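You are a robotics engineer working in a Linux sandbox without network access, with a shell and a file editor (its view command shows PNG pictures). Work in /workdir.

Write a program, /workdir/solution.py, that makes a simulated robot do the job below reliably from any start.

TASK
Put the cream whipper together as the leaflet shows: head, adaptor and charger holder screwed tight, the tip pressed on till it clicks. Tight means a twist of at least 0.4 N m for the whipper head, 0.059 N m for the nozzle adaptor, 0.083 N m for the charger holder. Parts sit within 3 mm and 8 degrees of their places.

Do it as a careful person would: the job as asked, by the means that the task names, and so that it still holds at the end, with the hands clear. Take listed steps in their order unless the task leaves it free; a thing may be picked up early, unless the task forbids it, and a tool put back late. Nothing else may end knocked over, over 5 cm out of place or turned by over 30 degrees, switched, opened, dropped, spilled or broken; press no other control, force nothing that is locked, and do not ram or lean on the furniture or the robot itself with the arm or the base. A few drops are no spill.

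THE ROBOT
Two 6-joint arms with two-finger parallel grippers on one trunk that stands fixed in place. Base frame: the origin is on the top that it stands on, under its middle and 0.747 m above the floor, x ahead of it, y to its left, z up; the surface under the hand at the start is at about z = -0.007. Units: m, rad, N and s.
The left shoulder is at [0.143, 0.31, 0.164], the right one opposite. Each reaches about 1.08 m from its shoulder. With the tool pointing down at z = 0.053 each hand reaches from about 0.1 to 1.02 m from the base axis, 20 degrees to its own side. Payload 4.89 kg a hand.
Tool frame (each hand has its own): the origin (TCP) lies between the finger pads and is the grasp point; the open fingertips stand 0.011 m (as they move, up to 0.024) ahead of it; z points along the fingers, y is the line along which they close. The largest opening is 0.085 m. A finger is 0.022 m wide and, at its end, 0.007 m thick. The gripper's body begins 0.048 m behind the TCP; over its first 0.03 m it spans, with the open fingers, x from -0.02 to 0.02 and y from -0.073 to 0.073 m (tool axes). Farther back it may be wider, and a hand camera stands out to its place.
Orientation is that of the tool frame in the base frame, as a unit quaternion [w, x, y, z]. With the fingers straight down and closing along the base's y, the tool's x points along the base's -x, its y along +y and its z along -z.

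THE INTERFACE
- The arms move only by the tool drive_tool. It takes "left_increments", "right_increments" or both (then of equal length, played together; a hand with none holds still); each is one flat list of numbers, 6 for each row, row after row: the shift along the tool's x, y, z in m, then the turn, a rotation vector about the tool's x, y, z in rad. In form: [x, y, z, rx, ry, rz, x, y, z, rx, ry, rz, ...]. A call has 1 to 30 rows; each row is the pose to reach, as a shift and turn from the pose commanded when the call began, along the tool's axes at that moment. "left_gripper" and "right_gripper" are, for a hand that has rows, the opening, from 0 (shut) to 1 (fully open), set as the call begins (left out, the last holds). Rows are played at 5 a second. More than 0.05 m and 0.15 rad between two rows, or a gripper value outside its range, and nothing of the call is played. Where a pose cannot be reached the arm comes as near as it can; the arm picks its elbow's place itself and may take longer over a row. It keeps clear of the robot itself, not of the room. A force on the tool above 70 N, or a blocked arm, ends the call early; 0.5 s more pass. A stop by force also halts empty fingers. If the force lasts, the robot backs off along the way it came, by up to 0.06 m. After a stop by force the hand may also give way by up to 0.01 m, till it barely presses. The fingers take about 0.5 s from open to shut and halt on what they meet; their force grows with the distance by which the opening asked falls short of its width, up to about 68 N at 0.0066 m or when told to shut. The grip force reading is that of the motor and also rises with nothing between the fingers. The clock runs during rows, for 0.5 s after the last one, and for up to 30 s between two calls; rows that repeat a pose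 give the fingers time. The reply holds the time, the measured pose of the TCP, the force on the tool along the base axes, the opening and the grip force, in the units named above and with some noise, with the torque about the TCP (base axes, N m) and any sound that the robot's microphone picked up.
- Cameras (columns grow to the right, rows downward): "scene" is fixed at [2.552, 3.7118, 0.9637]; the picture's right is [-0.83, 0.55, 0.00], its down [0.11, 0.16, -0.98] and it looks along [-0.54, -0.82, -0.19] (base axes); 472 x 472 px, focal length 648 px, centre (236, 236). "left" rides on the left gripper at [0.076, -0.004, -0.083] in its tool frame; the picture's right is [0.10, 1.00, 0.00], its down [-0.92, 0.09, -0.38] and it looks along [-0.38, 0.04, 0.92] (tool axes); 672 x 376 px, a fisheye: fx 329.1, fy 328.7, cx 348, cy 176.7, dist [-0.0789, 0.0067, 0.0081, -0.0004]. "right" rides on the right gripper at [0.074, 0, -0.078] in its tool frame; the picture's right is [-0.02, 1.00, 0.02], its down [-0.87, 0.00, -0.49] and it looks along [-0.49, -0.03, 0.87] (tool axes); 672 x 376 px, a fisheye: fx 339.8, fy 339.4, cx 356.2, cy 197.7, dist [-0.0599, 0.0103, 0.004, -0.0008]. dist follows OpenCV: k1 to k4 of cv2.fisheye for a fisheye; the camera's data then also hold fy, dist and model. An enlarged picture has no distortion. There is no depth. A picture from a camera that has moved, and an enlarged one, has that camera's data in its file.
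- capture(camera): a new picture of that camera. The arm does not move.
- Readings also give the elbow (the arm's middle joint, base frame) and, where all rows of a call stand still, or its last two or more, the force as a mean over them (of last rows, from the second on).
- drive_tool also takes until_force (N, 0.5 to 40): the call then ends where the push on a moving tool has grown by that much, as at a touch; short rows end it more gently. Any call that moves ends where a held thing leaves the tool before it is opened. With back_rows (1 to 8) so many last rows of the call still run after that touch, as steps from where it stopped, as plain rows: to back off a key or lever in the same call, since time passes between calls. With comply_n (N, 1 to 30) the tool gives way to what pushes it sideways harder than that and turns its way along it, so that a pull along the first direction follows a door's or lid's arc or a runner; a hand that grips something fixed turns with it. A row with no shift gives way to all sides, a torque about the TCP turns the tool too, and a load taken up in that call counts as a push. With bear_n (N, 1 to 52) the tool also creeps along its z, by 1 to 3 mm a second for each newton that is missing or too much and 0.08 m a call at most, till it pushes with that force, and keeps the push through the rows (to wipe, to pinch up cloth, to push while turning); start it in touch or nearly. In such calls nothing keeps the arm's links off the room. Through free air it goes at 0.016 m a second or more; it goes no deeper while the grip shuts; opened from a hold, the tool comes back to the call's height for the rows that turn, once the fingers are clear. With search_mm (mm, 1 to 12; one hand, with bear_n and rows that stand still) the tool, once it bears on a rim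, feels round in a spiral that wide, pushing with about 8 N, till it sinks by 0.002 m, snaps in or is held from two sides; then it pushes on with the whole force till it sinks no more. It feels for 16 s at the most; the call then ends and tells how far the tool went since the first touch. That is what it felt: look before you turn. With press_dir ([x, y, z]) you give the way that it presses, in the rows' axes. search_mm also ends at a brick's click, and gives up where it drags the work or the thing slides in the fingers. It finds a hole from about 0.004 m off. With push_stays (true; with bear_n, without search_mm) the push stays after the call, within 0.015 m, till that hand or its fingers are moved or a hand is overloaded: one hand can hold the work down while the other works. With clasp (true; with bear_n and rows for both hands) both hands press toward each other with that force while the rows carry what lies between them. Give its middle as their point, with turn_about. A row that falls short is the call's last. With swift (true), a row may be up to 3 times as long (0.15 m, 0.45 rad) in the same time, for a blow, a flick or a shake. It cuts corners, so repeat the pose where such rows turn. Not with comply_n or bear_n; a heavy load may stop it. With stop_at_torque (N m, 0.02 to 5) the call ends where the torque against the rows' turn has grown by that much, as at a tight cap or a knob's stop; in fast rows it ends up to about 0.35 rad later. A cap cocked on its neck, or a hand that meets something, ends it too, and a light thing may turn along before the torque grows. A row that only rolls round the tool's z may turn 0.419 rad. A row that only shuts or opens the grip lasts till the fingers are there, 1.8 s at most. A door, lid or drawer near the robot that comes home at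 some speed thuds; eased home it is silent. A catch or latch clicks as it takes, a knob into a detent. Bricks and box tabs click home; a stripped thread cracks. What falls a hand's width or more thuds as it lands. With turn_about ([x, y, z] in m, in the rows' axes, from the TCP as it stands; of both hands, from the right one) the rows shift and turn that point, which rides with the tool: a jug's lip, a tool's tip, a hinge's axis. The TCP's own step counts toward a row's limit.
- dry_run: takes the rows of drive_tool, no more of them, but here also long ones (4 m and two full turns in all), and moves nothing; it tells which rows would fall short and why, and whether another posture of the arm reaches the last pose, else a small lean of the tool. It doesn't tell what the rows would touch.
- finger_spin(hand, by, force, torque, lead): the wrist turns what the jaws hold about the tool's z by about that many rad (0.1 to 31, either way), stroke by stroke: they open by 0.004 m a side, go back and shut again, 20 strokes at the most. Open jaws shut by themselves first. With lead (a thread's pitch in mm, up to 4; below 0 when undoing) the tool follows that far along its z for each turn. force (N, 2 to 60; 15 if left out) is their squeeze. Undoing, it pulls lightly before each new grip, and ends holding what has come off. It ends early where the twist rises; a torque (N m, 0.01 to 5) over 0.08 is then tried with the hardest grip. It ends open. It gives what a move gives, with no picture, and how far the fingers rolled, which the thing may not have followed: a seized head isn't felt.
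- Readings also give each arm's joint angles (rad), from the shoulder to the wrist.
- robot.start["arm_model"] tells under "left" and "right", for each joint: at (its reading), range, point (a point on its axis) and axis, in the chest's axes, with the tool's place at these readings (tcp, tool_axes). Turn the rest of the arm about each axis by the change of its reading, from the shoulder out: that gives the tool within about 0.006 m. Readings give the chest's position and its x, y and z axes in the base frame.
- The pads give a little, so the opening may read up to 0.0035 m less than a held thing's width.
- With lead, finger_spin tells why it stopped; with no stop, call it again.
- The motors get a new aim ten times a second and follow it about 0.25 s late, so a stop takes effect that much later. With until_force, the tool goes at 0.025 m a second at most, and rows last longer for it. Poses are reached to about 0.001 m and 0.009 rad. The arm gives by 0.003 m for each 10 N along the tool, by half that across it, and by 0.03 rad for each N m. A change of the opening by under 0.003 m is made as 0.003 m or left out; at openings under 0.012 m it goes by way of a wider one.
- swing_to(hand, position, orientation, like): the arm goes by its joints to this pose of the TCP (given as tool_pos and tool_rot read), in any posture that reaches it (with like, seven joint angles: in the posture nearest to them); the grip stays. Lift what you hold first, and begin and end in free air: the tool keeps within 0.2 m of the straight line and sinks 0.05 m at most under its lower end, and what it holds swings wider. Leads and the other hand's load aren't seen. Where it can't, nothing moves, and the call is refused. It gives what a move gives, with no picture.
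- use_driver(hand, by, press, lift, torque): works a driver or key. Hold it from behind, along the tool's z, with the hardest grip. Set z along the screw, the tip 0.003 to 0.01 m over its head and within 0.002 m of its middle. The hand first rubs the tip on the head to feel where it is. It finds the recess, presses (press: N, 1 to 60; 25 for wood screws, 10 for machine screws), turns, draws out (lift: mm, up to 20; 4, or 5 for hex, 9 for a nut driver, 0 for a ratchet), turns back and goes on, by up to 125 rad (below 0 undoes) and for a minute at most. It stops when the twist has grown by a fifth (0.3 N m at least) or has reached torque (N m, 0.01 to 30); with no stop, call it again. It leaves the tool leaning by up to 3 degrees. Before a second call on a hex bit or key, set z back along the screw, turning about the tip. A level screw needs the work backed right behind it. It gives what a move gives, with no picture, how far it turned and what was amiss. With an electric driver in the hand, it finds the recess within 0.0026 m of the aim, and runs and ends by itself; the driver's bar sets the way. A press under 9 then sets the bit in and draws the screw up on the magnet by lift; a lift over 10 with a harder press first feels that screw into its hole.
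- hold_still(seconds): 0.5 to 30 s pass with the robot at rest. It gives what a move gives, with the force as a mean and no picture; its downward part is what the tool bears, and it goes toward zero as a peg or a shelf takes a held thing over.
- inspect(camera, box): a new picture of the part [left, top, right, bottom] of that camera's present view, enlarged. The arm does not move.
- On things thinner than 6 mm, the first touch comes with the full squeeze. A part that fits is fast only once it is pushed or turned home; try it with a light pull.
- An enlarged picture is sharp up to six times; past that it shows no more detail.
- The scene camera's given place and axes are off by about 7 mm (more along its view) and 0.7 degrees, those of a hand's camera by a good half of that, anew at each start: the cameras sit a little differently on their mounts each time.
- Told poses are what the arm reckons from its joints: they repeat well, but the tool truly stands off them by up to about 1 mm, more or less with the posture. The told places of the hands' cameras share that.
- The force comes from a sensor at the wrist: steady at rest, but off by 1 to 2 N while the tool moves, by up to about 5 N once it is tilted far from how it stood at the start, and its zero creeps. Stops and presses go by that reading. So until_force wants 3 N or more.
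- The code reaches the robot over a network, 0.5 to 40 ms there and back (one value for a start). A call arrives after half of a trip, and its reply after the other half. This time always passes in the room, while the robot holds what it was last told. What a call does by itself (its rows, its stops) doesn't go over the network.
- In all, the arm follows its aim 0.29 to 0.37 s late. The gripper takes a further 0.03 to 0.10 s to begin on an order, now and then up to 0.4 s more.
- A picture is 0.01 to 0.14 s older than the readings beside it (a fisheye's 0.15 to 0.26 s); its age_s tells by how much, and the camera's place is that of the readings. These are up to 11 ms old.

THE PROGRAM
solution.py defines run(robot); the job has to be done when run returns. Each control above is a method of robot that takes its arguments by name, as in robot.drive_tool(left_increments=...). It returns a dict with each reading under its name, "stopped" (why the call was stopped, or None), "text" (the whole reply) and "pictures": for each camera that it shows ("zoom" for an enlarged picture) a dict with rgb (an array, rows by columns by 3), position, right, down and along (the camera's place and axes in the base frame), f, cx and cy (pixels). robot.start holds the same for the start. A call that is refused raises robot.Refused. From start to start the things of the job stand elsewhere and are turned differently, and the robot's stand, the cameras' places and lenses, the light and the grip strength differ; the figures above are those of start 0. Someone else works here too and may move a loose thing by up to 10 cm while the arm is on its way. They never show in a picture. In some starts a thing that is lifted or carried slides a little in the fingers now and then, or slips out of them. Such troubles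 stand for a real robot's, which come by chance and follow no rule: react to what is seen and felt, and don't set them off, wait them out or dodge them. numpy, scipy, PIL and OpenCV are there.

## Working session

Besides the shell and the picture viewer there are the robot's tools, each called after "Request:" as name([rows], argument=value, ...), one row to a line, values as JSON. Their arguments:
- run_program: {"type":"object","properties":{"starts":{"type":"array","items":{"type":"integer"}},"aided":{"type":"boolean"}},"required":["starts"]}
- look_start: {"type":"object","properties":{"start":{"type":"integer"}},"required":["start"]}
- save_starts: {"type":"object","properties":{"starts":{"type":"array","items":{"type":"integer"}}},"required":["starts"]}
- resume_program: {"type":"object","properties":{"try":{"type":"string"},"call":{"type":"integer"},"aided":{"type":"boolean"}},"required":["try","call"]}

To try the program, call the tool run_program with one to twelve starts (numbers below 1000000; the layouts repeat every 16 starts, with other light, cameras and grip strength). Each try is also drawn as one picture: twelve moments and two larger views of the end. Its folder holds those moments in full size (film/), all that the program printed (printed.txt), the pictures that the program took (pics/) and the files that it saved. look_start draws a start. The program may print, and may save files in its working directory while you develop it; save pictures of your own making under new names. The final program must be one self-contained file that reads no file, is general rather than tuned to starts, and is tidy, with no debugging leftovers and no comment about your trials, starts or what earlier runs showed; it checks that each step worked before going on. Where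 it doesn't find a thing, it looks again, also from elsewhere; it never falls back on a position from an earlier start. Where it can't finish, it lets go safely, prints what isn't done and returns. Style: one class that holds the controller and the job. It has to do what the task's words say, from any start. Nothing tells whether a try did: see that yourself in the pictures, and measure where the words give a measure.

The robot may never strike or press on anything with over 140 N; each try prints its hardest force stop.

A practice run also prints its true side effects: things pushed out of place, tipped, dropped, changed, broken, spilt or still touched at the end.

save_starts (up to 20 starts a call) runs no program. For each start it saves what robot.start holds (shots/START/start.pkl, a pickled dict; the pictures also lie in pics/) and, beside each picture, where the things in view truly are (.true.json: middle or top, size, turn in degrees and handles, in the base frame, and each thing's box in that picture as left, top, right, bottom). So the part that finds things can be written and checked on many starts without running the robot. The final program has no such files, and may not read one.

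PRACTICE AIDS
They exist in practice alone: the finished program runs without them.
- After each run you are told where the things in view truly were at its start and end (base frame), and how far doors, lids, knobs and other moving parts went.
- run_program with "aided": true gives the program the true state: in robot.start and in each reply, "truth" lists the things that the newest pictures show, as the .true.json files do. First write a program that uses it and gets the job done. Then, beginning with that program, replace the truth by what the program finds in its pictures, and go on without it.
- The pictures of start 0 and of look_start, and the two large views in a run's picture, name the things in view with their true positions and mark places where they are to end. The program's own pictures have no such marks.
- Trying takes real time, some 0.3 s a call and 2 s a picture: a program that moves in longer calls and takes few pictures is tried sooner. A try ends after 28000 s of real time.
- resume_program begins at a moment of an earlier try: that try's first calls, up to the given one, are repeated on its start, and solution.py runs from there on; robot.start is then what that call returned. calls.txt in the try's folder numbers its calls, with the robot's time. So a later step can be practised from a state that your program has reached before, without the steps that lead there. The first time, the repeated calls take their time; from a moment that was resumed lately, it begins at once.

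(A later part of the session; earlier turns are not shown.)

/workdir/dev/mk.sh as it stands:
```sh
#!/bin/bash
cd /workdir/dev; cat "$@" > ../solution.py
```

```bash
cd /workdir; ls; cat dev/f.sh; cat dev/dump.py; wc -l src/*.py; ls runs | tail -20
```

```text
__pycache__
dbg
dev
pics
runs
shots
solution.py
src
start0
#!/bin/bash
cd /workdir/dev; ./mk.sh ../src/[0-5]*.py full.py "$@"; python3 -m py_compile ../solution.py; python3 -m pyflakes ../solution.py 2>/dev/null
class Dump(Dev):
    LIMIT = 7000
    def dump(s, n):
        """exercise: lets a part fall on its edge from a few cm so that it may land the wrong way up"""
        s.arrange(); s.locate(n); h = s.worker
        pick = s.choose_pick(h, n, s.helping_arm())
        if pick is None: return
        spots = s.handy_spots(n)
        s.take(h, n, pick)
        for tilt, height in ((1.85, .14), (1.75, .12), (1.6, .1)):
            F = pose((spots + UP * height)[:, None], heading(np.arange(12) * np.pi / 6) * np.sin(tilt) - UP * np.cos(tilt), UP).reshape(-1, 4, 4)
            q = s.solve(h, F); ok = s.clearance(h, q, s.obstacles(h), OPEN) > .01
            if ok.any(): break
        s.go(h, min(q[ok], key=lambda p: np.abs(p - s.joints(h)).max()))
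        g = s.held[h]; s.set_jaws(h, OPEN); s.held[h] = None; s.note(n, s.tool(h) @ g.frame); s.forget(n)
        s.withdraw(h, UP * .08); s.locate(n); s.log('DUMPED', n, s.parts[n][2, :3].round(2), mm(s.parts[n][:3, 3]), s.off(n))
    def assemble(s):
        s.persist(s.survey)
        for n in ('gasket', 'head'):
            for _ in range(2):
                if n in s.parts and s.parts[n][2, 2] > .9: s.persist(s.dump, n)
            if not s.persist(s.add, n): break
        s.persist(s.clear_away); print('fitted', list(s.fitted))
ATTEMPTS = 5
def run(robot):
    try: Dump(robot).assemble()
    except SystemExit: pass
   160 src/00_head.py
   457 src/10_robot.py
   282 src/20_vision.py
   347 src/30_find.py
   358 src/40_handle.py
   361 src/45_act.py
   170 src/50_job.py
  2135 total
093_start225
093_start226
093_start227
093_start228
093_start229
093_start230
093_start231
093_start232
093_start233
093_start234
096_start226
097_start224
097_start225
097_start227
097_start228
097_start229
097_start230
097_start232
097_start233
cmp
```

```bash
cd /workdir; cat src/50_job.py
```

```text
    # ------------------------------------------------------------------ the job

    def calibrate(self, hand):
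        """Learns how a camera sits on its hand and how it shows the table; gives its views all round."""
        self.set_jaws(hand, OPEN)
        pads = [self.zoom(hand, placed(self.tool(hand), (0, y, -0.005)), 0.028) for y in (-0.046, 0.046)]
        self.mount[hand] = self.fit_mount(pads)
        views = self.look_round(hand, LOOKOUT * MIRROR[hand])
        tones = []
        for view in views:
            pixels = self.project(view, grid(np.arange(0.1, 0.4, 0.01), np.arange(-0.3, 0.3, 0.01), [self.table]))
            tones.append(self.sample(view.tone, pixels)[self.sample(view.clear.astype(np.float32), pixels, 0) > 0.9])
        self.table_tone[hand, True] = np.median(np.vstack(tones), 0)
        for view in views:
            self.balance(view)
        below = np.r_[self.tool(hand)[:2, 3], self.table]
        patch = below + grid(*[np.linspace(-0.05, 0.05, 20)] * 2, [0])
        pair = self.zoom(hand, below, 0.1), views[-1]
        close, wide = (self.sample(view.tone, self.project(view, patch)) for view in pair)
        self.table_tone[hand, False] = np.median(close - wide, 0)
        return views

    def feel_table(self, views):
        """Finds the table's height with the fingertips, at a bare spot."""
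        spots, room = self.free_spots(self.surroundings())
        room = np.minimum(room, self.on_map(ndimage.distance_transform_edt(self.bare_map(views) > 0.5) * CELL, spots))
        spots = spots[np.argsort(0.1 * np.linalg.norm(spots - (0.35, 0, 0), axis=1) - np.minimum(room, 0.06))[:20]]
        for spot, hand in itertools.product(spots, HANDS):
            q = self.solve(hand, pose(spot + UP * 0.045, -UP, heading(np.arange(12) * np.pi / 6)))
            free = self.clearance(hand, q, np.vstack([self.surroundings(), self.standing_by(OTHER[hand])]), 0.0) > 0.02
            if free.any():
                self.park(OTHER[hand])
                self.set_jaws(hand, 0)
                self.go(hand, min(q[free], key=lambda posture: np.abs(posture - self.joints(hand)).max()))
                touched = self.touch(hand, 0.04)
                height = self.tool(hand)[2, 3] - self.fingertip(0.0) + TIP_GIVE
                self.withdraw(hand, UP * 0.05)
                if touched:
                    self.table = height
                    return
        raise RuntimeError("the table was not felt")

    def survey(self):
        """Finds the room's fixed things and all the parts."""
        for hand in HANDS:
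            self.unfold(hand)
            self.withdraw(hand, UP * max(LOOKOUT[2] - 0.01 - self.tool(hand)[2, 3], 0))
        for hand in sorted(HANDS, key=lambda hand: -self.tool(hand)[1, 3] * MIRROR[hand][1]):
            self.go(hand, pose(LOOKOUT * MIRROR[hand], -UP, (-1, 0, 0)))
        self.table_tone = {}
        views = [view for hand in HANDS for view in self.calibrate(hand)]
        self.find_table(views)
        self.find_wall(views, self.find_leaflet(views))
        self.rule_out(views, self.leaflet)
        self.parts = {}
        tall = self.sightings("bottle", views)[:2]
        self.clutter = np.vstack([self.part_balls("bottle", pose(point)) for point in tall])
        self.feel_table(views)
        for name in ("gasket", "piston", "adaptor", "charger", "bottle", "holder", "tip", "head"):
            if name == "bottle":
                self.clutter = self.clutter[:0]
            if self.find(name, self.sightings(name, views)) or self.search(name):
                self.rule_out(views, self.part_balls(name, self.parts[name]))
            elif name in ("gasket", "bottle"):
                raise RuntimeError(f"the {name} is nowhere to be seen")
        self.find_clutter(views)

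    def bring(self, name):
        """Takes a part to its seat, by way of another place or attitude if it can't be taken as it lies."""
        for _ in range(4):
            pick = self.choose_pick(self.worker, name, self.helping_arm())
            if pick is not None:
                self.steady()
                self.measure(self.top_part())
                self.take(self.worker, name, pick)
                return self.set_on(name)
            self.relocate(name)
        raise RuntimeError(f"no grip takes the {name} to its seat")

    def add(self, name):
        self.clicked = False
        self.arrange()
        self.locate(name)
        if not self.on_seat(name):
            self.bring(name)
        elif not self.steadied():
            self.steady()
            self.measure(self.top_part())
        self.fasten(name)

    def lift_clear(self, hand):
        """Raises a hand that is close to something."""
        for _ in range(2):
            room = self.clearance(hand, self.joints(hand), self.surroundings(), load=self.load(hand))[0]
            if room < 0.02 and self.tool(hand)[2, 3] < 0.35:
                self.withdraw(hand, UP * 0.05)

    def recover(self):
        """After a mishap, lifts the working hands clear and puts down what is still carried."""
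        self.rest()
        for hand, grip in self.held.items():
            if hand == self.helper and self.steadied():
                continue
            if grip and self.lost(hand):
                self.held[hand] = None
                self.note(grip.name, self.tool(hand) @ grip.frame)
                self.forget(grip.name)
            elif grip and not grip.carried:
                self.release(hand)
            self.lift_clear(hand)
            if self.held[hand]:
                self.put_aside(hand)

    def start_afresh(self, name):
        """After repeated setbacks, doubts where a part was seen and thinks again about how to hold the bottle."""
        self.let_go()
        self.locate("bottle")
        if name in self.parts and not self.on_seat(name):
            self.forget(name)
            del self.last_seen[name]
        self.locate(name)
        self.choose_site()

    def persist(self, step, *arguments):
        """Tries a step until it has worked, each time a little differently; tells whether it did."""
        for attempt in range(ATTEMPTS):
            self.variety = min(0.06 * attempt, 0.5)
            try:
                if attempt:
                    self.recover()
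                if attempt % 4 == 3 and arguments:
                    self.start_afresh(*arguments)
                step(*arguments)
                return True
            except Exception as error:
                self.report(error)
        return False

    @staticmethod
    def report(error):
        print(f"Setback: {error}")

    def clear_away(self):
        self.recover()
        self.let_go()
        for hand in HANDS:
            self.park(hand)

    def give_up(self):
        """Sets down whatever is still held, straight under where it is, and takes the hands off it."""
        for hand, grip in self.held.items():
            if grip:
                if grip.carried:
                    self.touch(hand, self.lowest_point(grip.name, self.tool(hand) @ grip.frame) - self.table, 0.025)
                self.set_jaws(hand, grip.span + JAW_PLAY)
                self.held[hand] = None
                self.withdraw(hand, -self.tool(hand)[:3, 2] * STAND_OFF)

    def assemble(self):
        if self.persist(self.survey):
            all(self.persist(self.add, name) for name in PARTS[1:])
        if not self.persist(self.clear_away):
            self.give_up()
        missing = [name for name in PARTS if name not in self.fitted]
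        print(f"Not done: {', '.join(missing)} not fitted." if missing else "The whipper is put together.")


def run(robot):
    WhipperAssembler(robot).assemble()
```

```bash
cd /workdir/dev; ./f.sh dump.py; wc -l ../solution.py
```

```text
2264 ../solution.py
```

Request:
run_program(starts=[230,224,227,229,232,233], aided=true)

```text
start 230: the program ran to its end; ended at 1492 s after 801 calls; force stops 0; side effects: none; picture: runs/098_start230/film.png
truly, at the start (base frame, m): whipper bottle middle [0.199, -0.382, 0.06], turned 19.0 degrees; head gasket middle [0.369, -0.323, 0.0], turned 32.0 degrees; valve piston middle [0.216, -0.235, 0.007], turned -161.0 degrees; gas charger middle [0.309, -0.434, 0.028], turned 39.0 degrees; whipper head middle [0.267, -0.066, 0.016], turned -20.0 degrees; nozzle adaptor middle [0.342, -0.248, 0.006], turned -34.0 degrees; charger holder middle [0.404, -0.231, 0.009], turned 143.0 degrees; piping tip middle [0.239, -0.322, 0.004], turned 95.0 degrees; leaflet middle [0.637, -0.155, 0.119], turned -65.0 degrees
truly, at the end (base frame, m): whipper bottle middle [0.206, 0.036, 0.06], turned 61.0 degrees; head gasket middle [0.207, 0.036, 0.123], turned -103.0 degrees; valve piston middle [0.216, -0.235, 0.007], turned -161.0 degrees; gas charger middle [0.309, -0.434, 0.028], turned 39.0 degrees; whipper head middle [0.208, 0.048, 0.133], turned -7.0 degrees; nozzle adaptor middle [0.342, -0.248, 0.006], turned -34.0 degrees; charger holder middle [0.404, -0.231, 0.009], turned 143.0 degrees; piping tip middle [0.239, -0.322, 0.004], turned 95.0 degrees
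fitted ['bottle', 'gasket', 'head']

start 224: the program ran to its end; ended at 623 s after 304 calls; force stops 0; side effects: none; picture: runs/098_start224/film.png
truly, at the start (base frame, m): whipper bottle middle [0.237, 0.254, 0.055], turned 110.0 degrees; head gasket middle [0.381, 0.367, -0.002], turned 44.0 degrees; valve piston middle [0.094, 0.23, 0.004], turned -58.0 degrees; gas charger middle [0.301, 0.168, 0.024], turned -29.0 degrees; whipper head middle [0.528, 0.337, 0.013], turned 60.0 degrees; nozzle adaptor middle [0.35, 0.117, 0.003], turned -27.0 degrees; charger holder middle [0.402, 0.275, 0.006], turned -10.0 degrees; piping tip middle [0.024, 0.121, 0.001], turned -152.0 degrees; leaflet middle [0.508, -0.038, 0.13], turned -145.0 degrees; grey drying board middle [0.143, 0.122, 0.001], turned -111.0 degrees
truly, at the end (base frame, m): whipper bottle middle [0.204, -0.034, 0.055], turned 60.0 degrees; head gasket middle [0.159, 0.404, -0.002], turned -58.0 degrees; gas charger middle [0.301, 0.168, 0.024], turned -29.0 degrees; whipper head middle [0.528, 0.337, 0.013], turned 60.0 degrees; nozzle adaptor middle [0.35, 0.117, 0.003], turned -27.0 degrees; charger holder middle [0.402, 0.275, 0.006], turned -10.0 degrees; piping tip middle [0.024, 0.121, 0.001], turned -152.0 degrees
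fitted ['bottle']

start 227: the program ran to its end; ended at 742 s after 397 calls; force stops 0; side effects: none; picture: runs/098_start227/film.png
truly, at the start (base frame, m): whipper bottle middle [0.232, -0.325, 0.061], turned -85.0 degrees; head gasket middle [0.225, 0.058, 0.004], turned 64.0 degrees; valve piston middle [0.59, -0.388, 0.01], turned 132.0 degrees; gas charger middle [0.372, -0.143, 0.03], turned -156.0 degrees; whipper head middle [0.141, -0.187, 0.019], turned -71.0 degrees; nozzle adaptor middle [0.327, -0.203, 0.009], turned -111.0 degrees; charger holder middle [0.236, -0.103, 0.012], turned -125.0 degrees; piping tip middle [0.315, -0.3, 0.007], turned -33.0 degrees; leaflet middle [0.584, -0.06, 0.136], turned -51.0 degrees; grey drying board middle [0.492, -0.38, 0.027], turned -53.0 degrees
truly, at the end (base frame, m): whipper bottle middle [0.344, 0.139, 0.061], turned -25.0 degrees; head gasket middle [0.345, 0.139, 0.12], turned -152.0 degrees; valve piston middle [0.59, -0.388, 0.01], turned 132.0 degrees; gas charger middle [0.372, -0.143, 0.03], turned -156.0 degrees; whipper head middle [0.356, 0.139, 0.13], turned -89.0 degrees; nozzle adaptor middle [0.327, -0.203, 0.009], turned -111.0 degrees; charger holder middle [0.236, -0.103, 0.012], turned -125.0 degrees; piping tip middle [0.315, -0.3, 0.007], turned -33.0 degrees
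fitted ['bottle', 'gasket', 'head']

start 229: the program ran to its end; ended at 3887 s after 1643 calls; force stops 0; side effects: none; picture: runs/098_start229/film.png
truly, at the start (base frame, m): whipper bottle middle [0.548, -0.268, 0.059], turned -92.0 degrees; head gasket middle [0.231, -0.352, 0.0], turned 62.0 degrees; valve piston middle [0.274, -0.379, 0.007], turned 133.0 degrees; gas charger middle [0.414, -0.123, 0.027], turned -141.0 degrees; whipper head middle [0.231, -0.148, 0.016], turned 24.0 degrees; nozzle adaptor middle [0.133, -0.033, 0.006], turned 37.0 degrees; charger holder middle [0.335, -0.193, 0.008], turned -178.0 degrees; piping tip middle [0.17, -0.252, 0.004], turned 17.0 degrees; leaflet middle [0.527, 0.043, 0.132], turned -32.0 degrees; grey drying board middle [0.451, -0.396, 0.003], turned -17.0 degrees
truly, at the end (base frame, m): whipper bottle middle [0.278, -0.035, 0.059], turned -153.0 degrees; head gasket middle [0.279, -0.035, 0.121], turned 86.0 degrees; valve piston middle [0.274, -0.379, 0.007], turned 133.0 degrees; gas charger middle [0.414, -0.123, 0.027], turned -141.0 degrees; whipper head middle [0.434, -0.292, 0.016], turned 76.0 degrees; nozzle adaptor middle [0.133, -0.033, 0.006], turned 37.0 degrees; charger holder middle [0.335, -0.193, 0.008], turned -178.0 degrees; piping tip middle [0.17, -0.252, 0.004], turned 17.0 degrees
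fitted ['bottle', 'gasket']

start 232: the program ran to its end; ended at 893 s after 473 calls; force stops 0; side effects: none; picture: runs/098_start232/film.png
truly, at the start (base frame, m): whipper bottle middle [0.396, 0.245, 0.061], turned 3.0 degrees; head gasket middle [0.269, 0.161, 0.001], turned 62.0 degrees; valve piston middle [0.428, 0.169, 0.008], turned 143.0 degrees; gas charger middle [0.316, 0.138, 0.028], turned 84.0 degrees; whipper head middle [0.153, 0.007, 0.017], turned -73.0 degrees; nozzle adaptor middle [0.352, 0.158, 0.006], turned 72.0 degrees; charger holder middle [0.065, 0.104, 0.009], turned 92.0 degrees; piping tip middle [0.181, 0.204, 0.004], turned -178.0 degrees; grey drying board middle [0.34, -0.039, 0.004], turned -133.0 degrees; leaflet middle [0.607, 0.249, 0.122], turned -84.0 degrees
truly, at the end (base frame, m): whipper bottle middle [0.451, -0.069, 0.061], turned -30.0 degrees; head gasket middle [0.452, -0.07, 0.124], turned -116.0 degrees; valve piston middle [0.428, 0.169, 0.008], turned 143.0 degrees; gas charger middle [0.316, 0.138, 0.028], turned 84.0 degrees; whipper head middle [0.439, -0.065, 0.134], turned 70.0 degrees; nozzle adaptor middle [0.352, 0.158, 0.006], turned 72.0 degrees; charger holder middle [0.065, 0.104, 0.009], turned 92.0 degrees; piping tip middle [0.181, 0.204, 0.004], turned -178.0 degrees
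fitted ['bottle', 'gasket', 'head']

start 233: the program ran to its end; ended at 885 s after 478 calls; force stops 0; side effects: none; picture: runs/098_start233/film.png
truly, at the start (base frame, m): whipper bottle middle [0.316, -0.28, 0.059], turned -36.0 degrees; head gasket middle [0.128, -0.074, 0.002], turned -95.0 degrees; valve piston middle [0.283, -0.209, 0.008], turned 10.0 degrees; gas charger middle [0.573, -0.316, 0.028], turned 153.0 degrees; whipper head middle [0.228, -0.192, 0.017], turned -52.0 degrees; nozzle adaptor middle [0.337, -0.514, 0.007], turned -84.0 degrees; charger holder middle [0.364, -0.104, 0.01], turned 106.0 degrees; piping tip middle [0.269, -0.133, 0.005], turned 95.0 degrees; leaflet middle [0.499, -0.03, 0.131], turned -46.0 degrees; grey drying board middle [0.412, -0.471, 0.005], turned -45.0 degrees
truly, at the end (base frame, m): whipper bottle middle [0.207, 0.036, 0.059], turned -22.0 degrees; head gasket middle [0.207, 0.036, 0.118], turned 67.0 degrees; valve piston middle [0.283, -0.209, 0.008], turned 10.0 degrees; gas charger middle [0.573, -0.316, 0.028], turned 153.0 degrees; whipper head middle [0.206, 0.024, 0.127], turned 174.0 degrees; nozzle adaptor middle [0.337, -0.514, 0.007], turned -84.0 degrees; charger holder middle [0.364, -0.104, 0.01], turned 106.0 degrees; piping tip middle [0.269, -0.133, 0.005], turned 95.0 degrees
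fitted ['bottle', 'gasket', 'head']
```

```bash
cd /workdir; for s in 230 224 227 229 232 233; do echo "== $s"; grep -h "DUMPED\|SETBACK\|=====\|DRAG" runs/098_start$s/log.txt | cut -c1-220; done
```

```text
== 230
#113 ===== survey True sim 196s real 204s
#183 DUMPED gasket [ 0. -0. -1.] (389.6 -53.8 4.7) ERR (-0.4 0.2 -0.3) tilt 180/180
#183 ===== dump gasket True sim 334s real 350s
#197 !! SETBACK RuntimeError('the right arm did not get through') follow<travel<go<put_down<relocate<bring<add<persist
#300 ===== add gasket True sim 536s real 578s
#339 DUMPED head [-0.05  0.   -1.  ] (390.1 -111.8 35.9) ERR (4.8 -11.4 5.9) tilt 177/177
#339 ===== dump head True sim 600s real 708s
#536 !! SETBACK RuntimeError('no grip takes the head to its seat') bring<add<persist
#549 !! SETBACK RuntimeError('the right arm did not get through') follow<travel<go<put_down<relocate<bring<add<persist
#595 !! SETBACK RuntimeError('the head has left the fingers') measure_grip<take<bring<add<persist
#794 ===== add head True sim 1473s real 2114s
#801 ===== clear_away True sim 1492s real 2138s
== 224
#105 ===== survey True sim 210s real 254s
#171 DUMPED gasket [ 0. -0.  1.] (447.9 188.2 -6.6) ERR (-0.1 0.2 0.1) tilt 0/0
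#171 ===== dump gasket True sim 336s real 373s
#210 DUMPED gasket [ 0. -0.  1.] (161.1 404.1 -6.6) ERR (0.1 0.1 0.1) tilt 0/0
#210 ===== dump gasket True sim 402s real 432s
#210 DRAG left gasket at (161.1 404.1 -1.9) axis [0. 0. 1.] by (38.6 -10.4 0.0) z [-0.73  0.42 -0.54] y [ 0.68  0.39 -0.61]
#227 !! SETBACK RuntimeError('no hand gets at the gasket') drag<relocate<bring<add<persist
#228 !! SETBACK RuntimeError('no hand gets at the gasket') drag<relocate<bring<add<persist
#229 !! SETBACK RuntimeError('no hand gets at the gasket') drag<relocate<bring<add<persist
#261 DRAG left gasket at (160.3 404.4 -1.9) axis [0. 0. 1.] by (38.6 -10.4 0.0) z [-0.73  0.42 -0.54] y [-0.68 -0.39  0.61]
#280 DRAG left gasket at (160.1 404.4 -1.9) axis [0. 0. 1.] by (38.6 -10.4 0.0) z [-0.73  0.42 -0.54] y [ 0.68  0.39 -0.61]
#299 !! SETBACK RuntimeError('no hand gets at the gasket') drag<relocate<bring<add<persist
#300 !! SETBACK RuntimeError('no hand gets at the gasket') drag<relocate<bring<add<persist
#300 ===== add gasket False sim 611s real 659s
#304 ===== clear_away True sim 623s real 669s
== 227
#105 ===== survey True sim 180s real 204s
#173 DUMPED gasket [-0. -0. -1.] (433.1 -212.2 8.3) ERR (-0.9 -1.2 -0.5) tilt 180/180
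#173 ===== dump gasket True sim 324s real 356s
#247 ===== add gasket True sim 445s real 499s
#247 ===== dump head True sim 445s real 499s
#247 ===== dump head True sim 445s real 499s
#389 ===== add head True sim 723s real 1013s
#397 ===== clear_away True sim 742s real 1039s
== 229
#111 ===== survey True sim 193s real 215s
#123 !! SETBACK RuntimeError('the bottle has left the fingers') measure_grip<take<relocate<arrange<dump<persist
#176 ===== dump gasket True sim 321s real 353s
#176 ===== dump gasket True sim 321s real 353s
#186 !! SETBACK RuntimeError('the gasket is not between the fingers') grasp<take<relocate<bring<add<persist
#295 ===== add gasket True sim 511s real 586s
#504 !! SETBACK RuntimeError('the head is nowhere to be seen') locate<dump<persist
#727 !! SETBACK RuntimeError('the head is nowhere to be seen') locate<dump<persist
#825 ===== dump head True sim 1778s real 2318s
#829 !! SETBACK RuntimeError('the head is no longer where it was') sight<take<relocate<bring<add<persist
#1076 !! SETBACK RuntimeError('the head is nowhere to be seen') locate<add<persist
#1236 !! SETBACK RuntimeError('the head is no longer where it was') sight<take<relocate<bring<add<persist
#1354 !! SETBACK RuntimeError('the head is no longer where it was') sight<take<relocate<bring<add<persist
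#1640 !! SETBACK RuntimeError('the head is nowhere to be seen') locate<add<persist
#1640 ===== add head False sim 3870s real 4552s
#1643 ===== clear_away True sim 3887s real 4564s
== 232
#104 ===== survey True sim 174s real 185s
#171 DUMPED gasket [ 0. -0.  1.] (381.8 283.7 -4.4) ERR (-0.2 -0.3 -0.4) tilt 0/0
#171 ===== dump gasket True sim 315s real 375s
#213 DUMPED gasket [ 0. -0.  1.] (343.0 244.6 -4.4) ERR (0.1 -0.4 -0.4) tilt 0/0
#213 ===== dump gasket True sim 383s real 435s
#258 ===== add gasket True sim 453s real 535s
#299 DUMPED head [-0.06  0.   -1.  ] (234.9 78.6 37.2) ERR (-6.3 -10.7 7.1) tilt 177/177
#299 ===== dump head True sim 525s real 692s
#467 ===== add head True sim 877s real 1294s
#473 ===== clear_away True sim 893s real 1314s
== 233
#109 ===== survey True sim 191s real 216s
#183 DUMPED gasket [ 0.  0. -1.] (-21.1 -96.0 6.5) ERR (0.9 1.0 -1.2) tilt 180/178
#183 ===== dump gasket True sim 331s real 351s
#183 DRAG right gasket at (-21.1 -96.0 1.8) axis [ 0.  0. -1.] by (-10.4 -38.6 0.0) z [ 0. -0. -1.] y [-0.87  0.5  -0.  ]
#213 !! SETBACK RuntimeError("the gasket can't be made out in the fingers") measure_grip<take<relocate<bring<add<persist
#310 ===== add gasket True sim 568s real 659s
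#322 !! SETBACK RuntimeError('the head has left the fingers') measure_grip<take<dump<persist
#347 ===== dump head True sim 625s real 768s
#347 ===== dump head True sim 625s real 768s
#471 ===== add head True sim 866s real 1220s
#478 ===== clear_away True sim 885s real 1243s
```

```bash
cd /workdir; cat src/40_handle.py
```

```text
    # ------------------------------------------------------------------ choosing grips and places

    def room(self, hand, frames, balls, opening, closed=None):
        return self.clearance(hand, self.solve(hand, frames), balls, opening, closed, table_slack=0.01)

    def lowest_fingertip(self, tools, width):
        corners = grid([-0.011, 0.011], [-width / 2 - 0.016, width / 2 + 0.016], [self.fingertip(width)])
        return (tools[..., 2, :3] @ corners.T).min(-1) + tools[..., 2, 3]

    def grips(self, name):
        """Tool frames that take a part as it lies, the kind of each grip, and how good it is."""
        frame, axis = self.parts[name], self.parts[name][:3, 2]
        lowest, first, last = np.array(GRIPS[name]) * MM * self.scale
        radius = self.radius(name)
        tip = self.fingertip(2 * radius)
        kinds = grid(np.radians(np.arange(0, 360, 15)), np.linspace(lowest, last, 5))
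        kind, roll = grid(np.arange(len(kinds)), np.radians(np.arange(0, 360, 15))).T
        kind, roll = kind.astype(int), roll[:, None]
        lean, height = kinds[kind, :1], kinds[kind, 1:]
        level = frame[:3, 0] if abs(axis[2]) > 0.7 else unit(np.cross(axis, UP))
        across = np.cos(roll) * level + np.sin(roll) * np.cross(axis, level)
        inward = np.cross(axis, across)
        along = np.sin(lean) * inward - np.cos(lean) * axis
        front = frame[:3, 3] + height * axis + 9 * MM * np.sin(lean) * inward
        keep = (along[:, 2] < -0.33) & (np.abs(across[:, 2]) < (0.72 if name == "head" else 0.3))
        if name == "head":
            keep &= np.abs(across @ frame[:3, 1]) < 0.75
        tools, kind = pose(front - tip * along, along, np.cross(across, along))[keep], kind[keep]
        bottom = self.lowest_fingertip(tools, 2 * radius)
        tools = shifted(tools, UP * np.maximum(self.lowest_point(name, frame) + 1.5 * MM - bottom, 0)[:, None])

        def in_tools(points):
            return np.einsum("nji,nkj->nki", tools[:, :3, :3], points - tools[:, None, :3, 3])

        line = in_tools(placed(frame, np.linspace(first, last, 30)[:, None] * UP))
        depth = tip - line[..., 2] - 6 * MM * np.abs(tools[:, 2, 1:2])
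        on_pad = (np.abs(line[..., 0]) < 0.011) & (depth > MM) & (depth < 0.037)
        contact = on_pad.mean(1) * (last - first)
        balls = self.part_balls(name, frame)
        local = in_tools(balls[:, :3])
        on_palm = np.any((np.abs(local[..., 0]) < 0.02 + balls[:, 3]) & (local[..., 2] - balls[:, 3] < -0.046), 1)
        merit = (np.minimum(contact / min(last - first, 0.018), 1) - 0.5 * (1 + tools[:, 2, 2])
                 - np.abs(tools[:, 2, 1]) + 0.3 * np.minimum(tools[:, :3, 0] @ axis, 0))
        if name == "head":
            merit -= 0.3 * np.abs(tools[:, :3, 1] @ frame[:3, 1])
        keep = (contact > min(5 * MM, 0.4 * (last - first))) & ~on_palm
        return tools[keep], kind[keep], merit[keep]

    def end_grips(self, name):
        """As grips, but with the fingers on the two ends of a lying part: for where there is no room beside it."""
        frame, axis = self.parts[name], self.parts[name][:3, 2]
        kinds = grid(np.radians(np.arange(-45, 46, 15)), np.arange(-8, 9, 4) * MM)
        kind, sign = grid(np.arange(len(kinds)), (1, -1)).T
        lean, offset = kinds[kind.astype(int)].T
        side = unit(np.cross(axis, UP))
        along = np.outer(np.sin(lean), side) - np.outer(np.cos(lean), np.cross(side, axis))
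        centre = self.middle(name, frame) + offset[:, None] * np.cross(axis, along)
        bottom = self.lowest_point(name, frame) + 1.5 * MM + 0.011 * np.abs(np.sin(lean)) + 0.03 * abs(axis[2])
        depth = (centre[:, 2] - bottom) / np.cos(lean)
        origin = centre + (depth - self.fingertip(self.length(name)))[:, None] * along
        tools, keep = pose(origin, along, np.cross(np.outer(sign, axis), along)), depth > 2 * MM
        return tools[keep], kind[keep], (-2 - np.abs(lean) - 60 * np.abs(offset))[keep]

    def lengthwise(self, name, tool):
        return abs(tool[:3, 1] @ self.parts[name][:3, 2]) > 0.7

    def span(self, name, tool):
        """How wide a part is between the fingers."""
        return self.length(name) if self.lengthwise(name, tool) else 2 * self.radius(name)

    def lowest_point(self, name, frame):
        heights = []
        for solid, local in self.solids(name):
            axis, foot = frame[:3, :3] @ local[:3, 2], placed(frame, local[:3, 3] * MM * self.scale)
            heights.append(foot[2] + np.min(self.profile(solid) @ [-np.hypot(*axis[:2]), axis[2]]))
        return min(heights)

    def free_grips(self, hand, name, balls, by_ends=False):
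        """Of each kind of grip the best one for which there is room, best first: (score, kind, tool frame)."""
        tools, kinds, merit = self.end_grips(name) if by_ends else self.grips(name)
        width = self.length(name) if by_ends else 2 * self.radius(name)
        room = np.minimum(self.room(hand, tools, balls, width + JAW_PLAY, width),
                          self.room(hand, shifted(tools, UP * self.hover(name)), balls, width + 2 * JAW_PLAY))
        roll = np.abs(np.nan_to_num(self.solve(hand, tools)[:, 5]))
        score = merit + np.minimum(room, 0.01) * 100 - 0.05 * roll + self.random.normal(size=len(tools)) * self.variety
        best = {}
        for i in np.argsort(-score):
            if room[i] > 0.001:
                best.setdefault(kinds[i], (score[i], kinds[i], tools[i]))
        return list(best.values())

    @staticmethod
    def hover(name):
        """How far above its grip the hand waits to look at a part."""
        return 0.07 if name in ("bottle", "head") else 0.05

    def seat(self, name, stage):
        """Where a part's foot is when it can first touch (stage 0), rests by itself (1) or is home (2)."""
        base, offset, *heights = SEATS[name]
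        frame = self.parts[base] if base in self.fitted else pose(self.seat(base, 2))
        return placed(frame, np.array([offset, 0, heights[stage]]) * MM * self.scale)

    def on_seat(self, name):
        frame = self.parts[name]
        miss = frame[:3, 3] - self.seat(name, 1)
        upright, aside, above = (0.87, 6, 11) if name == "gasket" else (0.985, 3, 8)
        return frame[2, 2] > upright and np.hypot(*miss[:2]) < aside * MM and -15 * MM < miss[2] < above * MM

    def choose_place(self, hand, name, grip, q, other_arm, least_room):
        """The best frame in which a hand, coming from q, holds a part on its seat: (score, frame)."""
        balls = np.vstack([self.surroundings([name]), other_arm])
        at_seat = np.vstack([self.surroundings([name, "bottle", "gasket"]), other_arm])
        places = pose(self.seat(name, 1), UP, heading(np.radians(np.arange(0, 360, 10)))) @ np.linalg.inv(grip)
        lowest = shifted(places, UP * 4 * MM * (name == "piston"))
        lift, width = self.seat(name, 0) - self.seat(name, 1) + UP * 0.02, 2 * self.radius(name)
        room = np.minimum(self.room(hand, lowest, at_seat, width + JAW_PLAY, width),
                          self.room(hand, shifted(places, lift), balls, width + JAW_PLAY))
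        apart = self.room(hand, places, other_arm, width + JAW_PLAY)
        there = self.solve(hand, places)
        effort = np.abs(there - q).max(1) + np.abs(there[:, 4] - np.pi / 2)
        if name == "head":
            effort += 4 * np.maximum(3 - self.roll_left(hand, there), 0)
        score = 100 * np.minimum(room - 0.01, 0) + 50 * np.minimum(apart - 0.035, 0) - 0.08 * effort
        score = np.where(room > least_room, score, -np.inf)
        return score.max(), places[np.argmax(score)]

    def choose_pick(self, hand, name, other_arm):
        """The best grip with which a hand can take a part straight to its seat, or None."""
        best, chosen = -np.inf, None
        for score, kind, pick in self.free_grips(hand, name, np.vstack([self.surroundings([name]), other_arm])):
            if score > best + 0.1 and (kind == 0 or name not in ("gasket", "head")):
                grip = np.linalg.inv(pick) @ self.parts[name]
                score += self.choose_place(hand, name, grip, self.solve(hand, pick), other_arm, 1.5 * MM)[0]
                if score > best:
                    best, chosen = score, pick
        return chosen

    def free_spots(self, balls, stagger=(0, 0)):
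        """Points on the table, and how much room there is round each."""
        spots = grid(np.arange(0.1, 0.7, SPACING), np.arange(-0.56, 0.57, SPACING), [self.table])
        spots[:, :2] += np.multiply(stagger, SPACING)
        balls = np.vstack([MAST, balls])
        low = balls[balls[:, 2] < self.table + 0.3]
        room = [(np.linalg.norm(spots[:, None, :2] - low[:, :2], axis=2) - low[:, 3]).min(1),
                self.on_map(self.edge_distance, spots) - 0.04]
        return spots, np.min(room + [distance - spots @ normal for normal, distance in self.walls], 0)

    def handy_spots(self, name):
        """Roomy points on the table, near both arms, from which the working hand can take a part any way round."""
        balls = np.vstack([self.surroundings([name]), self.helping_arm()])
        spots, room = self.free_spots(balls)
        stretch = np.max([np.abs(from_shoulder(hand, spots) - 0.58) for hand in HANDS], 0)
        merit = np.minimum(room, 0.1) - 0.2 * np.maximum(stretch, 0.08)
        merit += self.random.normal(size=len(spots)) * (0.005 + 0.03 * self.variety)
        if self.hold is not None:
            for index in np.nonzero(room > 0.035)[0]:
                if self.room_to_turn(self.worker, spots[index] + UP * 0.06, 0.1, balls, 0.05) > 0.003:
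                    merit[index] += 0.15
        return spots[np.argsort(-merit)[:8]]

    def can_raise(self, name, frames):
        """Whether the working hand can lean in over the top end of a part that lies in each of the frames."""
        tools = pose(frames[:, :3, 3] + UP * 0.015, -0.8 * frames[:, :3, 2] - 0.6 * UP, (0.01, 0, 1))
        tools = shifted(tools, frames[:, :3, 2] * self.length(name))
        balls = np.vstack([self.surroundings([name]), self.helping_arm()])
        return self.room(self.worker, tools, balls, 2 * self.radius(name) + JAW_PLAY) > 0.005

    def footprint(self, name, frame):
        """The point under a part's middle at the height at which it rests."""
        return np.r_[self.middle(name, frame)[:2], self.lowest_point(name, frame)]

    def ways_down(self, name, pick):
        """The ways to turn a gripped part before it is put down: (cost, motion)."""
        if self.lengthwise(name, pick):
            return [(4, np.eye(4))]
        tilts = np.append(np.radians(TILTS[name]), np.arccos(np.clip(self.parts[name][2, 2], -1, 1)))
        upright = np.linalg.inv(self.gripped(name, pick))
        found = [(rank + 3 * (tilt // 1.5), motion(turn=(0, angle, 0)) @ upright)
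                 for rank, tilt in enumerate(tilts) for angle in {tilt, -tilt}]
        return [(cost, turn) for cost, turn in found if (turn @ pick)[2, 2] < 0.01]

    def choose_stand(self, hand, name, pick, turn, spots, balls):
        """The best frame in which to put a part down at one of the spots, once it is turned: (score, frame)."""
        spot, bearing = grid(np.arange(len(spots)), np.radians(np.arange(0, 360, 20))).T
        turn = shifted(turn, -self.footprint(name, turn @ self.parts[name]))
        width, lying = self.span(name, pick), abs((turn @ self.parts[name])[2, 2]) < 0.3 and name != "gasket"
        fall = lying * np.clip(-self.lowest_fingertip(turn @ pick, width), 0, 0.009)
        moves = pose(spots[spot.astype(int)] + UP * fall, UP, heading(bearing)) @ turn
        frames, places = moves @ self.parts[name], moves @ pick
        there = self.solve(hand, places)
        room = np.minimum(self.clearance(hand, there, balls, width + JAW_PLAY, width, table_slack=0.002),
                          self.room(hand, shifted(places, UP * self.hover(name)), balls, width + JAW_PLAY))
        start = self.joints(hand) if self.held[hand] else self.solve(hand, pick)
        effort = np.abs(there - start).max(1) + np.abs(there[:, 4] - np.pi / 2)
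        score = np.where(room > 0.001, 100 * (np.minimum(room - 0.01, 0) - fall) - 0.08 * effort, -np.inf)
        if lying and self.hold is not None:
            score -= 1.5 * ~self.can_raise(name, frames)
        return score.max(), frames[np.argmax(score)]

    def close_round(self, name):
        """A part's surroundings, set back where it lies within their margin; after setbacks, by more or by less."""
        balls, own = self.surroundings([name]), self.part_balls(name, self.parts[name])
        gaps = (cdist(balls[:, :3], own[:, :3]) - own[:, 3]).min(1) - balls[:, 3]
        if gaps.min() < 5 * MM:
            near = gaps < 0.05
            away = unit((balls[near].mean(0) - own.mean(0)) * [1, 1, 0, 0])
            balls[near] += away * (max(-gaps.min(), 0) + self.random.normal(0.004, 0.012) * self.variety)
        return balls

    def choose_move(self, name, spots, hands):
        """The best way to put a part down at one of the spots, as near upright as can be: (hand, pick, its frame)."""
        frame = self.parts[name]
        best, chosen = -np.inf, None
        for hand in hands:
            balls = np.vstack([self.close_round(name), self.standing_by(OTHER[hand], frame[:3, 3])])
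            grips = self.free_grips(hand, name, balls)
            if abs(frame[2, 2]) < 0.3 and name not in ("bottle", "head"):
                grips += self.free_grips(hand, name, balls, by_ends=True)
            favour = self.random.normal() * 3 * self.variety
            options = [(score + favour - cost, pick, turn) for score, _, pick in grips
                       for cost, turn in self.ways_down(name, pick)]
            for score, pick, turn in sorted(options, key=lambda option: -option[0]):
                if score < best + 0.1:
                    break
                ease, stand = self.choose_stand(hand, name, pick, turn, spots, balls)
                if score + ease > best:
                    best, chosen = score + ease, (hand, pick, stand)
        return chosen

    def crest(self, name, bias):
        """Of the highest points of a part, the one nearest to their middle plus a bias."""
        ring, skin = heading(np.arange(36) * np.pi / 18), []
        for solid, local in self.solids(name):
            section = np.linspace(PROFILES[solid][:-1], PROFILES[solid][1:], 9).reshape(-1, 1, 2)
            skin.append(placed(local, section[..., :1] * ring + section[..., 1:] * UP).reshape(-1, 3))
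        skin = placed(self.parts[name], np.vstack(skin) * MM * self.scale)
        top = skin[skin[:, 2] > skin[:, 2].max() - 0.4 * MM]
        return top[np.argmin(np.linalg.norm(top - top.mean(0) - bias, axis=1))]

    def way_out(self, name):
        """The shift that best frees a part, in two pieces: one by which it slides and one by which it rolls."""
        own, feet = self.part_balls(name, self.parts[name]), [SHOULDER * MIRROR[hand] * [1, 1, 0] for hand in HANDS]
        others = np.vstack([self.close_round(name), MAST] + [beads(foot, foot + UP * 0.1, 0.12) for foot in feet])
        ways, side = heading(np.arange(24) * np.pi / 12) * 0.04, np.cross(self.parts[name][:3, 2], UP)
        slides, rolls = ways - np.outer(ways @ side, side), np.outer(np.clip(ways @ side, -0.014, 0.014), side)
        gaps = np.array([[(cdist(own[:, :3] + shift * part, others[:, :3]) - own[:, 3:] - others[:, 3]).min()
                          for part in (0.2, 0.5, 1, 2)] for shift in slides + rolls])
        merit = gaps.sum(1) + 10 * np.minimum(gaps, 0).sum(1) + self.random.normal(size=24) * 0.02 * self.variety
        merit += 4 * np.minimum(self.on_map(self.edge_distance, own[0, :3] + 3 * ways), 0.05)
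        return slides[np.argmax(merit)], rolls[np.argmax(merit)]

    def choose_drag(self, name):
        """The best way to draw a part into the open with the fingertips on its top: (hand, tool frame, shift).

        Only level fingertips can roll it; from under their edge it would shoot back.
        """
        slide, roll = self.way_out(name)
        lean, bearing, turn = grid([0, 0.35, 0.7, 1.0], np.arange(12) * np.pi / 6, np.arange(12) * np.pi / 6)[132:].T
        tools = pose(self.crest(name, 0.04 * slide), heading(bearing) * np.tan(lean)[:, None] - UP, heading(turn))
        slope, shifts = tools[:, 2, :2], slide + np.outer(lean == 0, roll)
        corners = np.column_stack([-np.sign(slope) * (np.abs(slope) > 0.1) * [0.011, 0.007],
                                   np.full(len(tools), self.fingertip(0.0))])
        tools = shifted(tools, -np.einsum("nij,nj->ni", tools[:, :3, :3], corners))
        merit = 100 * np.minimum(np.linalg.norm(shifts, axis=1), 0.014) - np.abs(slope) @ [1, 2]
        best, chosen = -np.inf, None
        for hand in self.free_hands():
            balls = np.vstack([self.close_round(name), self.standing_by(OTHER[hand], self.parts[name][:3, 3])])
            room = np.min([self.room(hand, shifted(tools, offset), balls, 0.0)
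                           for offset in (0, shifts / 2, shifts, UP * 0.03, shifts + UP * 0.03)], 0)
            score = np.where(room > 0, merit + 100 * np.minimum(room, 0.005), -np.inf)
            score += self.random.normal(size=len(tools)) * 0.5 * self.variety
            if score.max() > best:
                best, chosen = score.max(), (hand, tools[np.argmax(score)], shifts[np.argmax(score)])
        return chosen

    def gripped(self, name, tool):
        """A part's frame, turned about its axis so that y is the line along which the fingers close."""
        frame = self.parts[name]
        return pose(frame[:3, 3], frame[:3, 2], np.cross(tool[:3, 1], frame[:3, 2]))

    def holds(self, hand, sites, loose, stagger):
        """Postures in which an arm can steady the bottle at one of the sites: (merit, the site's index, joints)."""
        balls = np.vstack([self.surroundings(self.fitted), self.standing_by(OTHER[hand])])
        index, bearing, flip = grid(np.arange(len(sites)), np.radians(12 * (np.arange(30) + stagger)), (1, -1)).T
        index, along = index.astype(int), heading(bearing)
        frames = pose(sites[index] + UP * HOLD_HEIGHT - along * HOLD_SHORT, along, UP)
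        q, before = self.solve(hand, frames, flip), self.solve(hand, shifted(frames, -along * STAND_OFF), flip)
        room = np.minimum(self.clearance(hand, q, balls, OPEN, 2 * self.radius("bottle")),
                          self.clearance(hand, before, balls, OPEN))
        index, along, q, room = (values[room > 0.006] for values in (index, along, q, room))
        limbs = [(sites[index], sites[index] - 0.3 * along)] + [link[:2] for link in self.skeleton(hand, q)[1]]
        apart = np.min([plan_distance(loose, a, b) for a, b in limbs], 0)
        merit = (50 * np.minimum(room, 0.014) + 6 * np.minimum(apart - 0.17, 0).sum(1)
                 - np.abs(from_shoulder(OTHER[hand], sites[index]) - 0.55)
                 - 30 * np.maximum(0.32 - from_shoulder(OTHER[hand], sites[index]), 0)
                 - 3 * np.maximum(from_shoulder(hand, sites[index]) - 0.7, 0)
                 + 0.3 * np.abs(np.sin(q[:, 4])) + self.random.normal(size=len(q)) * self.variety)
        return zip(merit, index, q)

    def room_to_turn(self, hand, point, rise, balls, opening):
        """The room that a hand has while it points down and turns round, at a point and a little way above it."""
        outward = unit((point - SHOULDER * MIRROR[hand]) * [1, 1, 0])
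        points = np.array([point - 0.02 * outward, point + 0.03 * outward + rise * UP])
        q = self.solve(hand, pose(points[:, None], -UP, heading(np.radians(np.arange(0, 360, 15)))))
        q = q[~np.isnan(q[:, 0])]
        return self.clearance(hand, q, balls, opening).min() if len(q) >= 42 else -1.0

    def before_hold(self, hand, hold):
        """The posture from which a hand goes straight on to its hold on the bottle."""
        return self.straight_line(hand, hold, -self.skeleton(hand, hold)[0][0, :3, 2] * STAND_OFF)[-1]

    def choose_site(self):
        """Chooses the helping hand, where the bottle is to stand, and how it is steadied there."""
        best = self.weigh_sites(np.zeros(3), -np.inf)
        for good_enough in np.linspace(-3, -6, 24):
            if best < good_enough:
                best = self.weigh_sites(self.random.random(3), best)
        return best > -np.inf

    def weigh_sites(self, stagger, best):
        """Tries to better a merit on a grid of sites and bearings that is staggered by parts of its steps."""
        bottle = self.parts["bottle"]
        names = [name for name in self.parts if name not in self.fitted]
        loose = np.reshape([self.middle(name, self.parts[name]) for name in names], (-1, 3))
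        spots, room = self.free_spots(self.surroundings(self.fitted), stagger[:2])
        here = np.r_[bottle[:2, 3], self.table]
        sites = np.vstack([here, spots[(room > 0.06) & (len(self.fitted) == 1)]])
        moved = (np.arange(len(sites)) > 0) | (bottle[2, 2] < 0.99)
        cramped = np.maximum(0.15 - cdist(sites, np.vstack([self.leaflet, MAST])[:, :3]).min(1), 0)
        cost = 0.8 * moved + np.linalg.norm(sites - here, axis=1) + 8 * cramped
        options, out_of_reach = [], {}
        for hand in HANDS:
            out_of_reach[hand] = sum(not self.free_grips(OTHER[hand], name, self.surroundings([name]))
                                     for name in names)
            options += [(merit - cost[index] - out_of_reach[hand], hand, index, q)
                        for merit, index, q in self.holds(hand, sites, loose, stagger[2])]
        weighed = []
        for merit, hand, index, q in sorted(options, key=lambda option: -option[0]):
            if merit <= best or len(weighed) >= 12:
                break
            if any(hand == earlier and np.abs(q - other).max() < 0.3 for earlier, other in weighed):
                continue
            arm = self.arm_balls(hand, q, 2 * self.radius("bottle"))
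            top = sites[index] + UP * 0.138 * self.scale
            if (self.room_to_turn(OTHER[hand], top, 0.15, self.surroundings(self.fitted), OPEN) < 0.01
                    or self.room_to_turn(OTHER[hand], top + UP * 0.015, 0.135, arm, 0.075) < 0.002):
                continue
            weighed.append((hand, q))
            if moved[index] and not self.choose_move("bottle", sites[[index]], HANDS):
                continue
            self.note("bottle", pose(sites[index]) if moved[index] else bottle)
            merit += out_of_reach[hand] - sum(self.choose_pick(OTHER[hand], name, arm) is None for name in names)
            balls = np.vstack([self.surroundings(), self.standing_by(OTHER[hand])])
            self.note("bottle", bottle)
            if merit > best and self.plan(hand, self.parking(hand), self.before_hold(hand, q), balls) is not None:
                best, self.helper, self.worker, self.site, self.hold = merit, hand, OTHER[hand], sites[index], q
        return best
```

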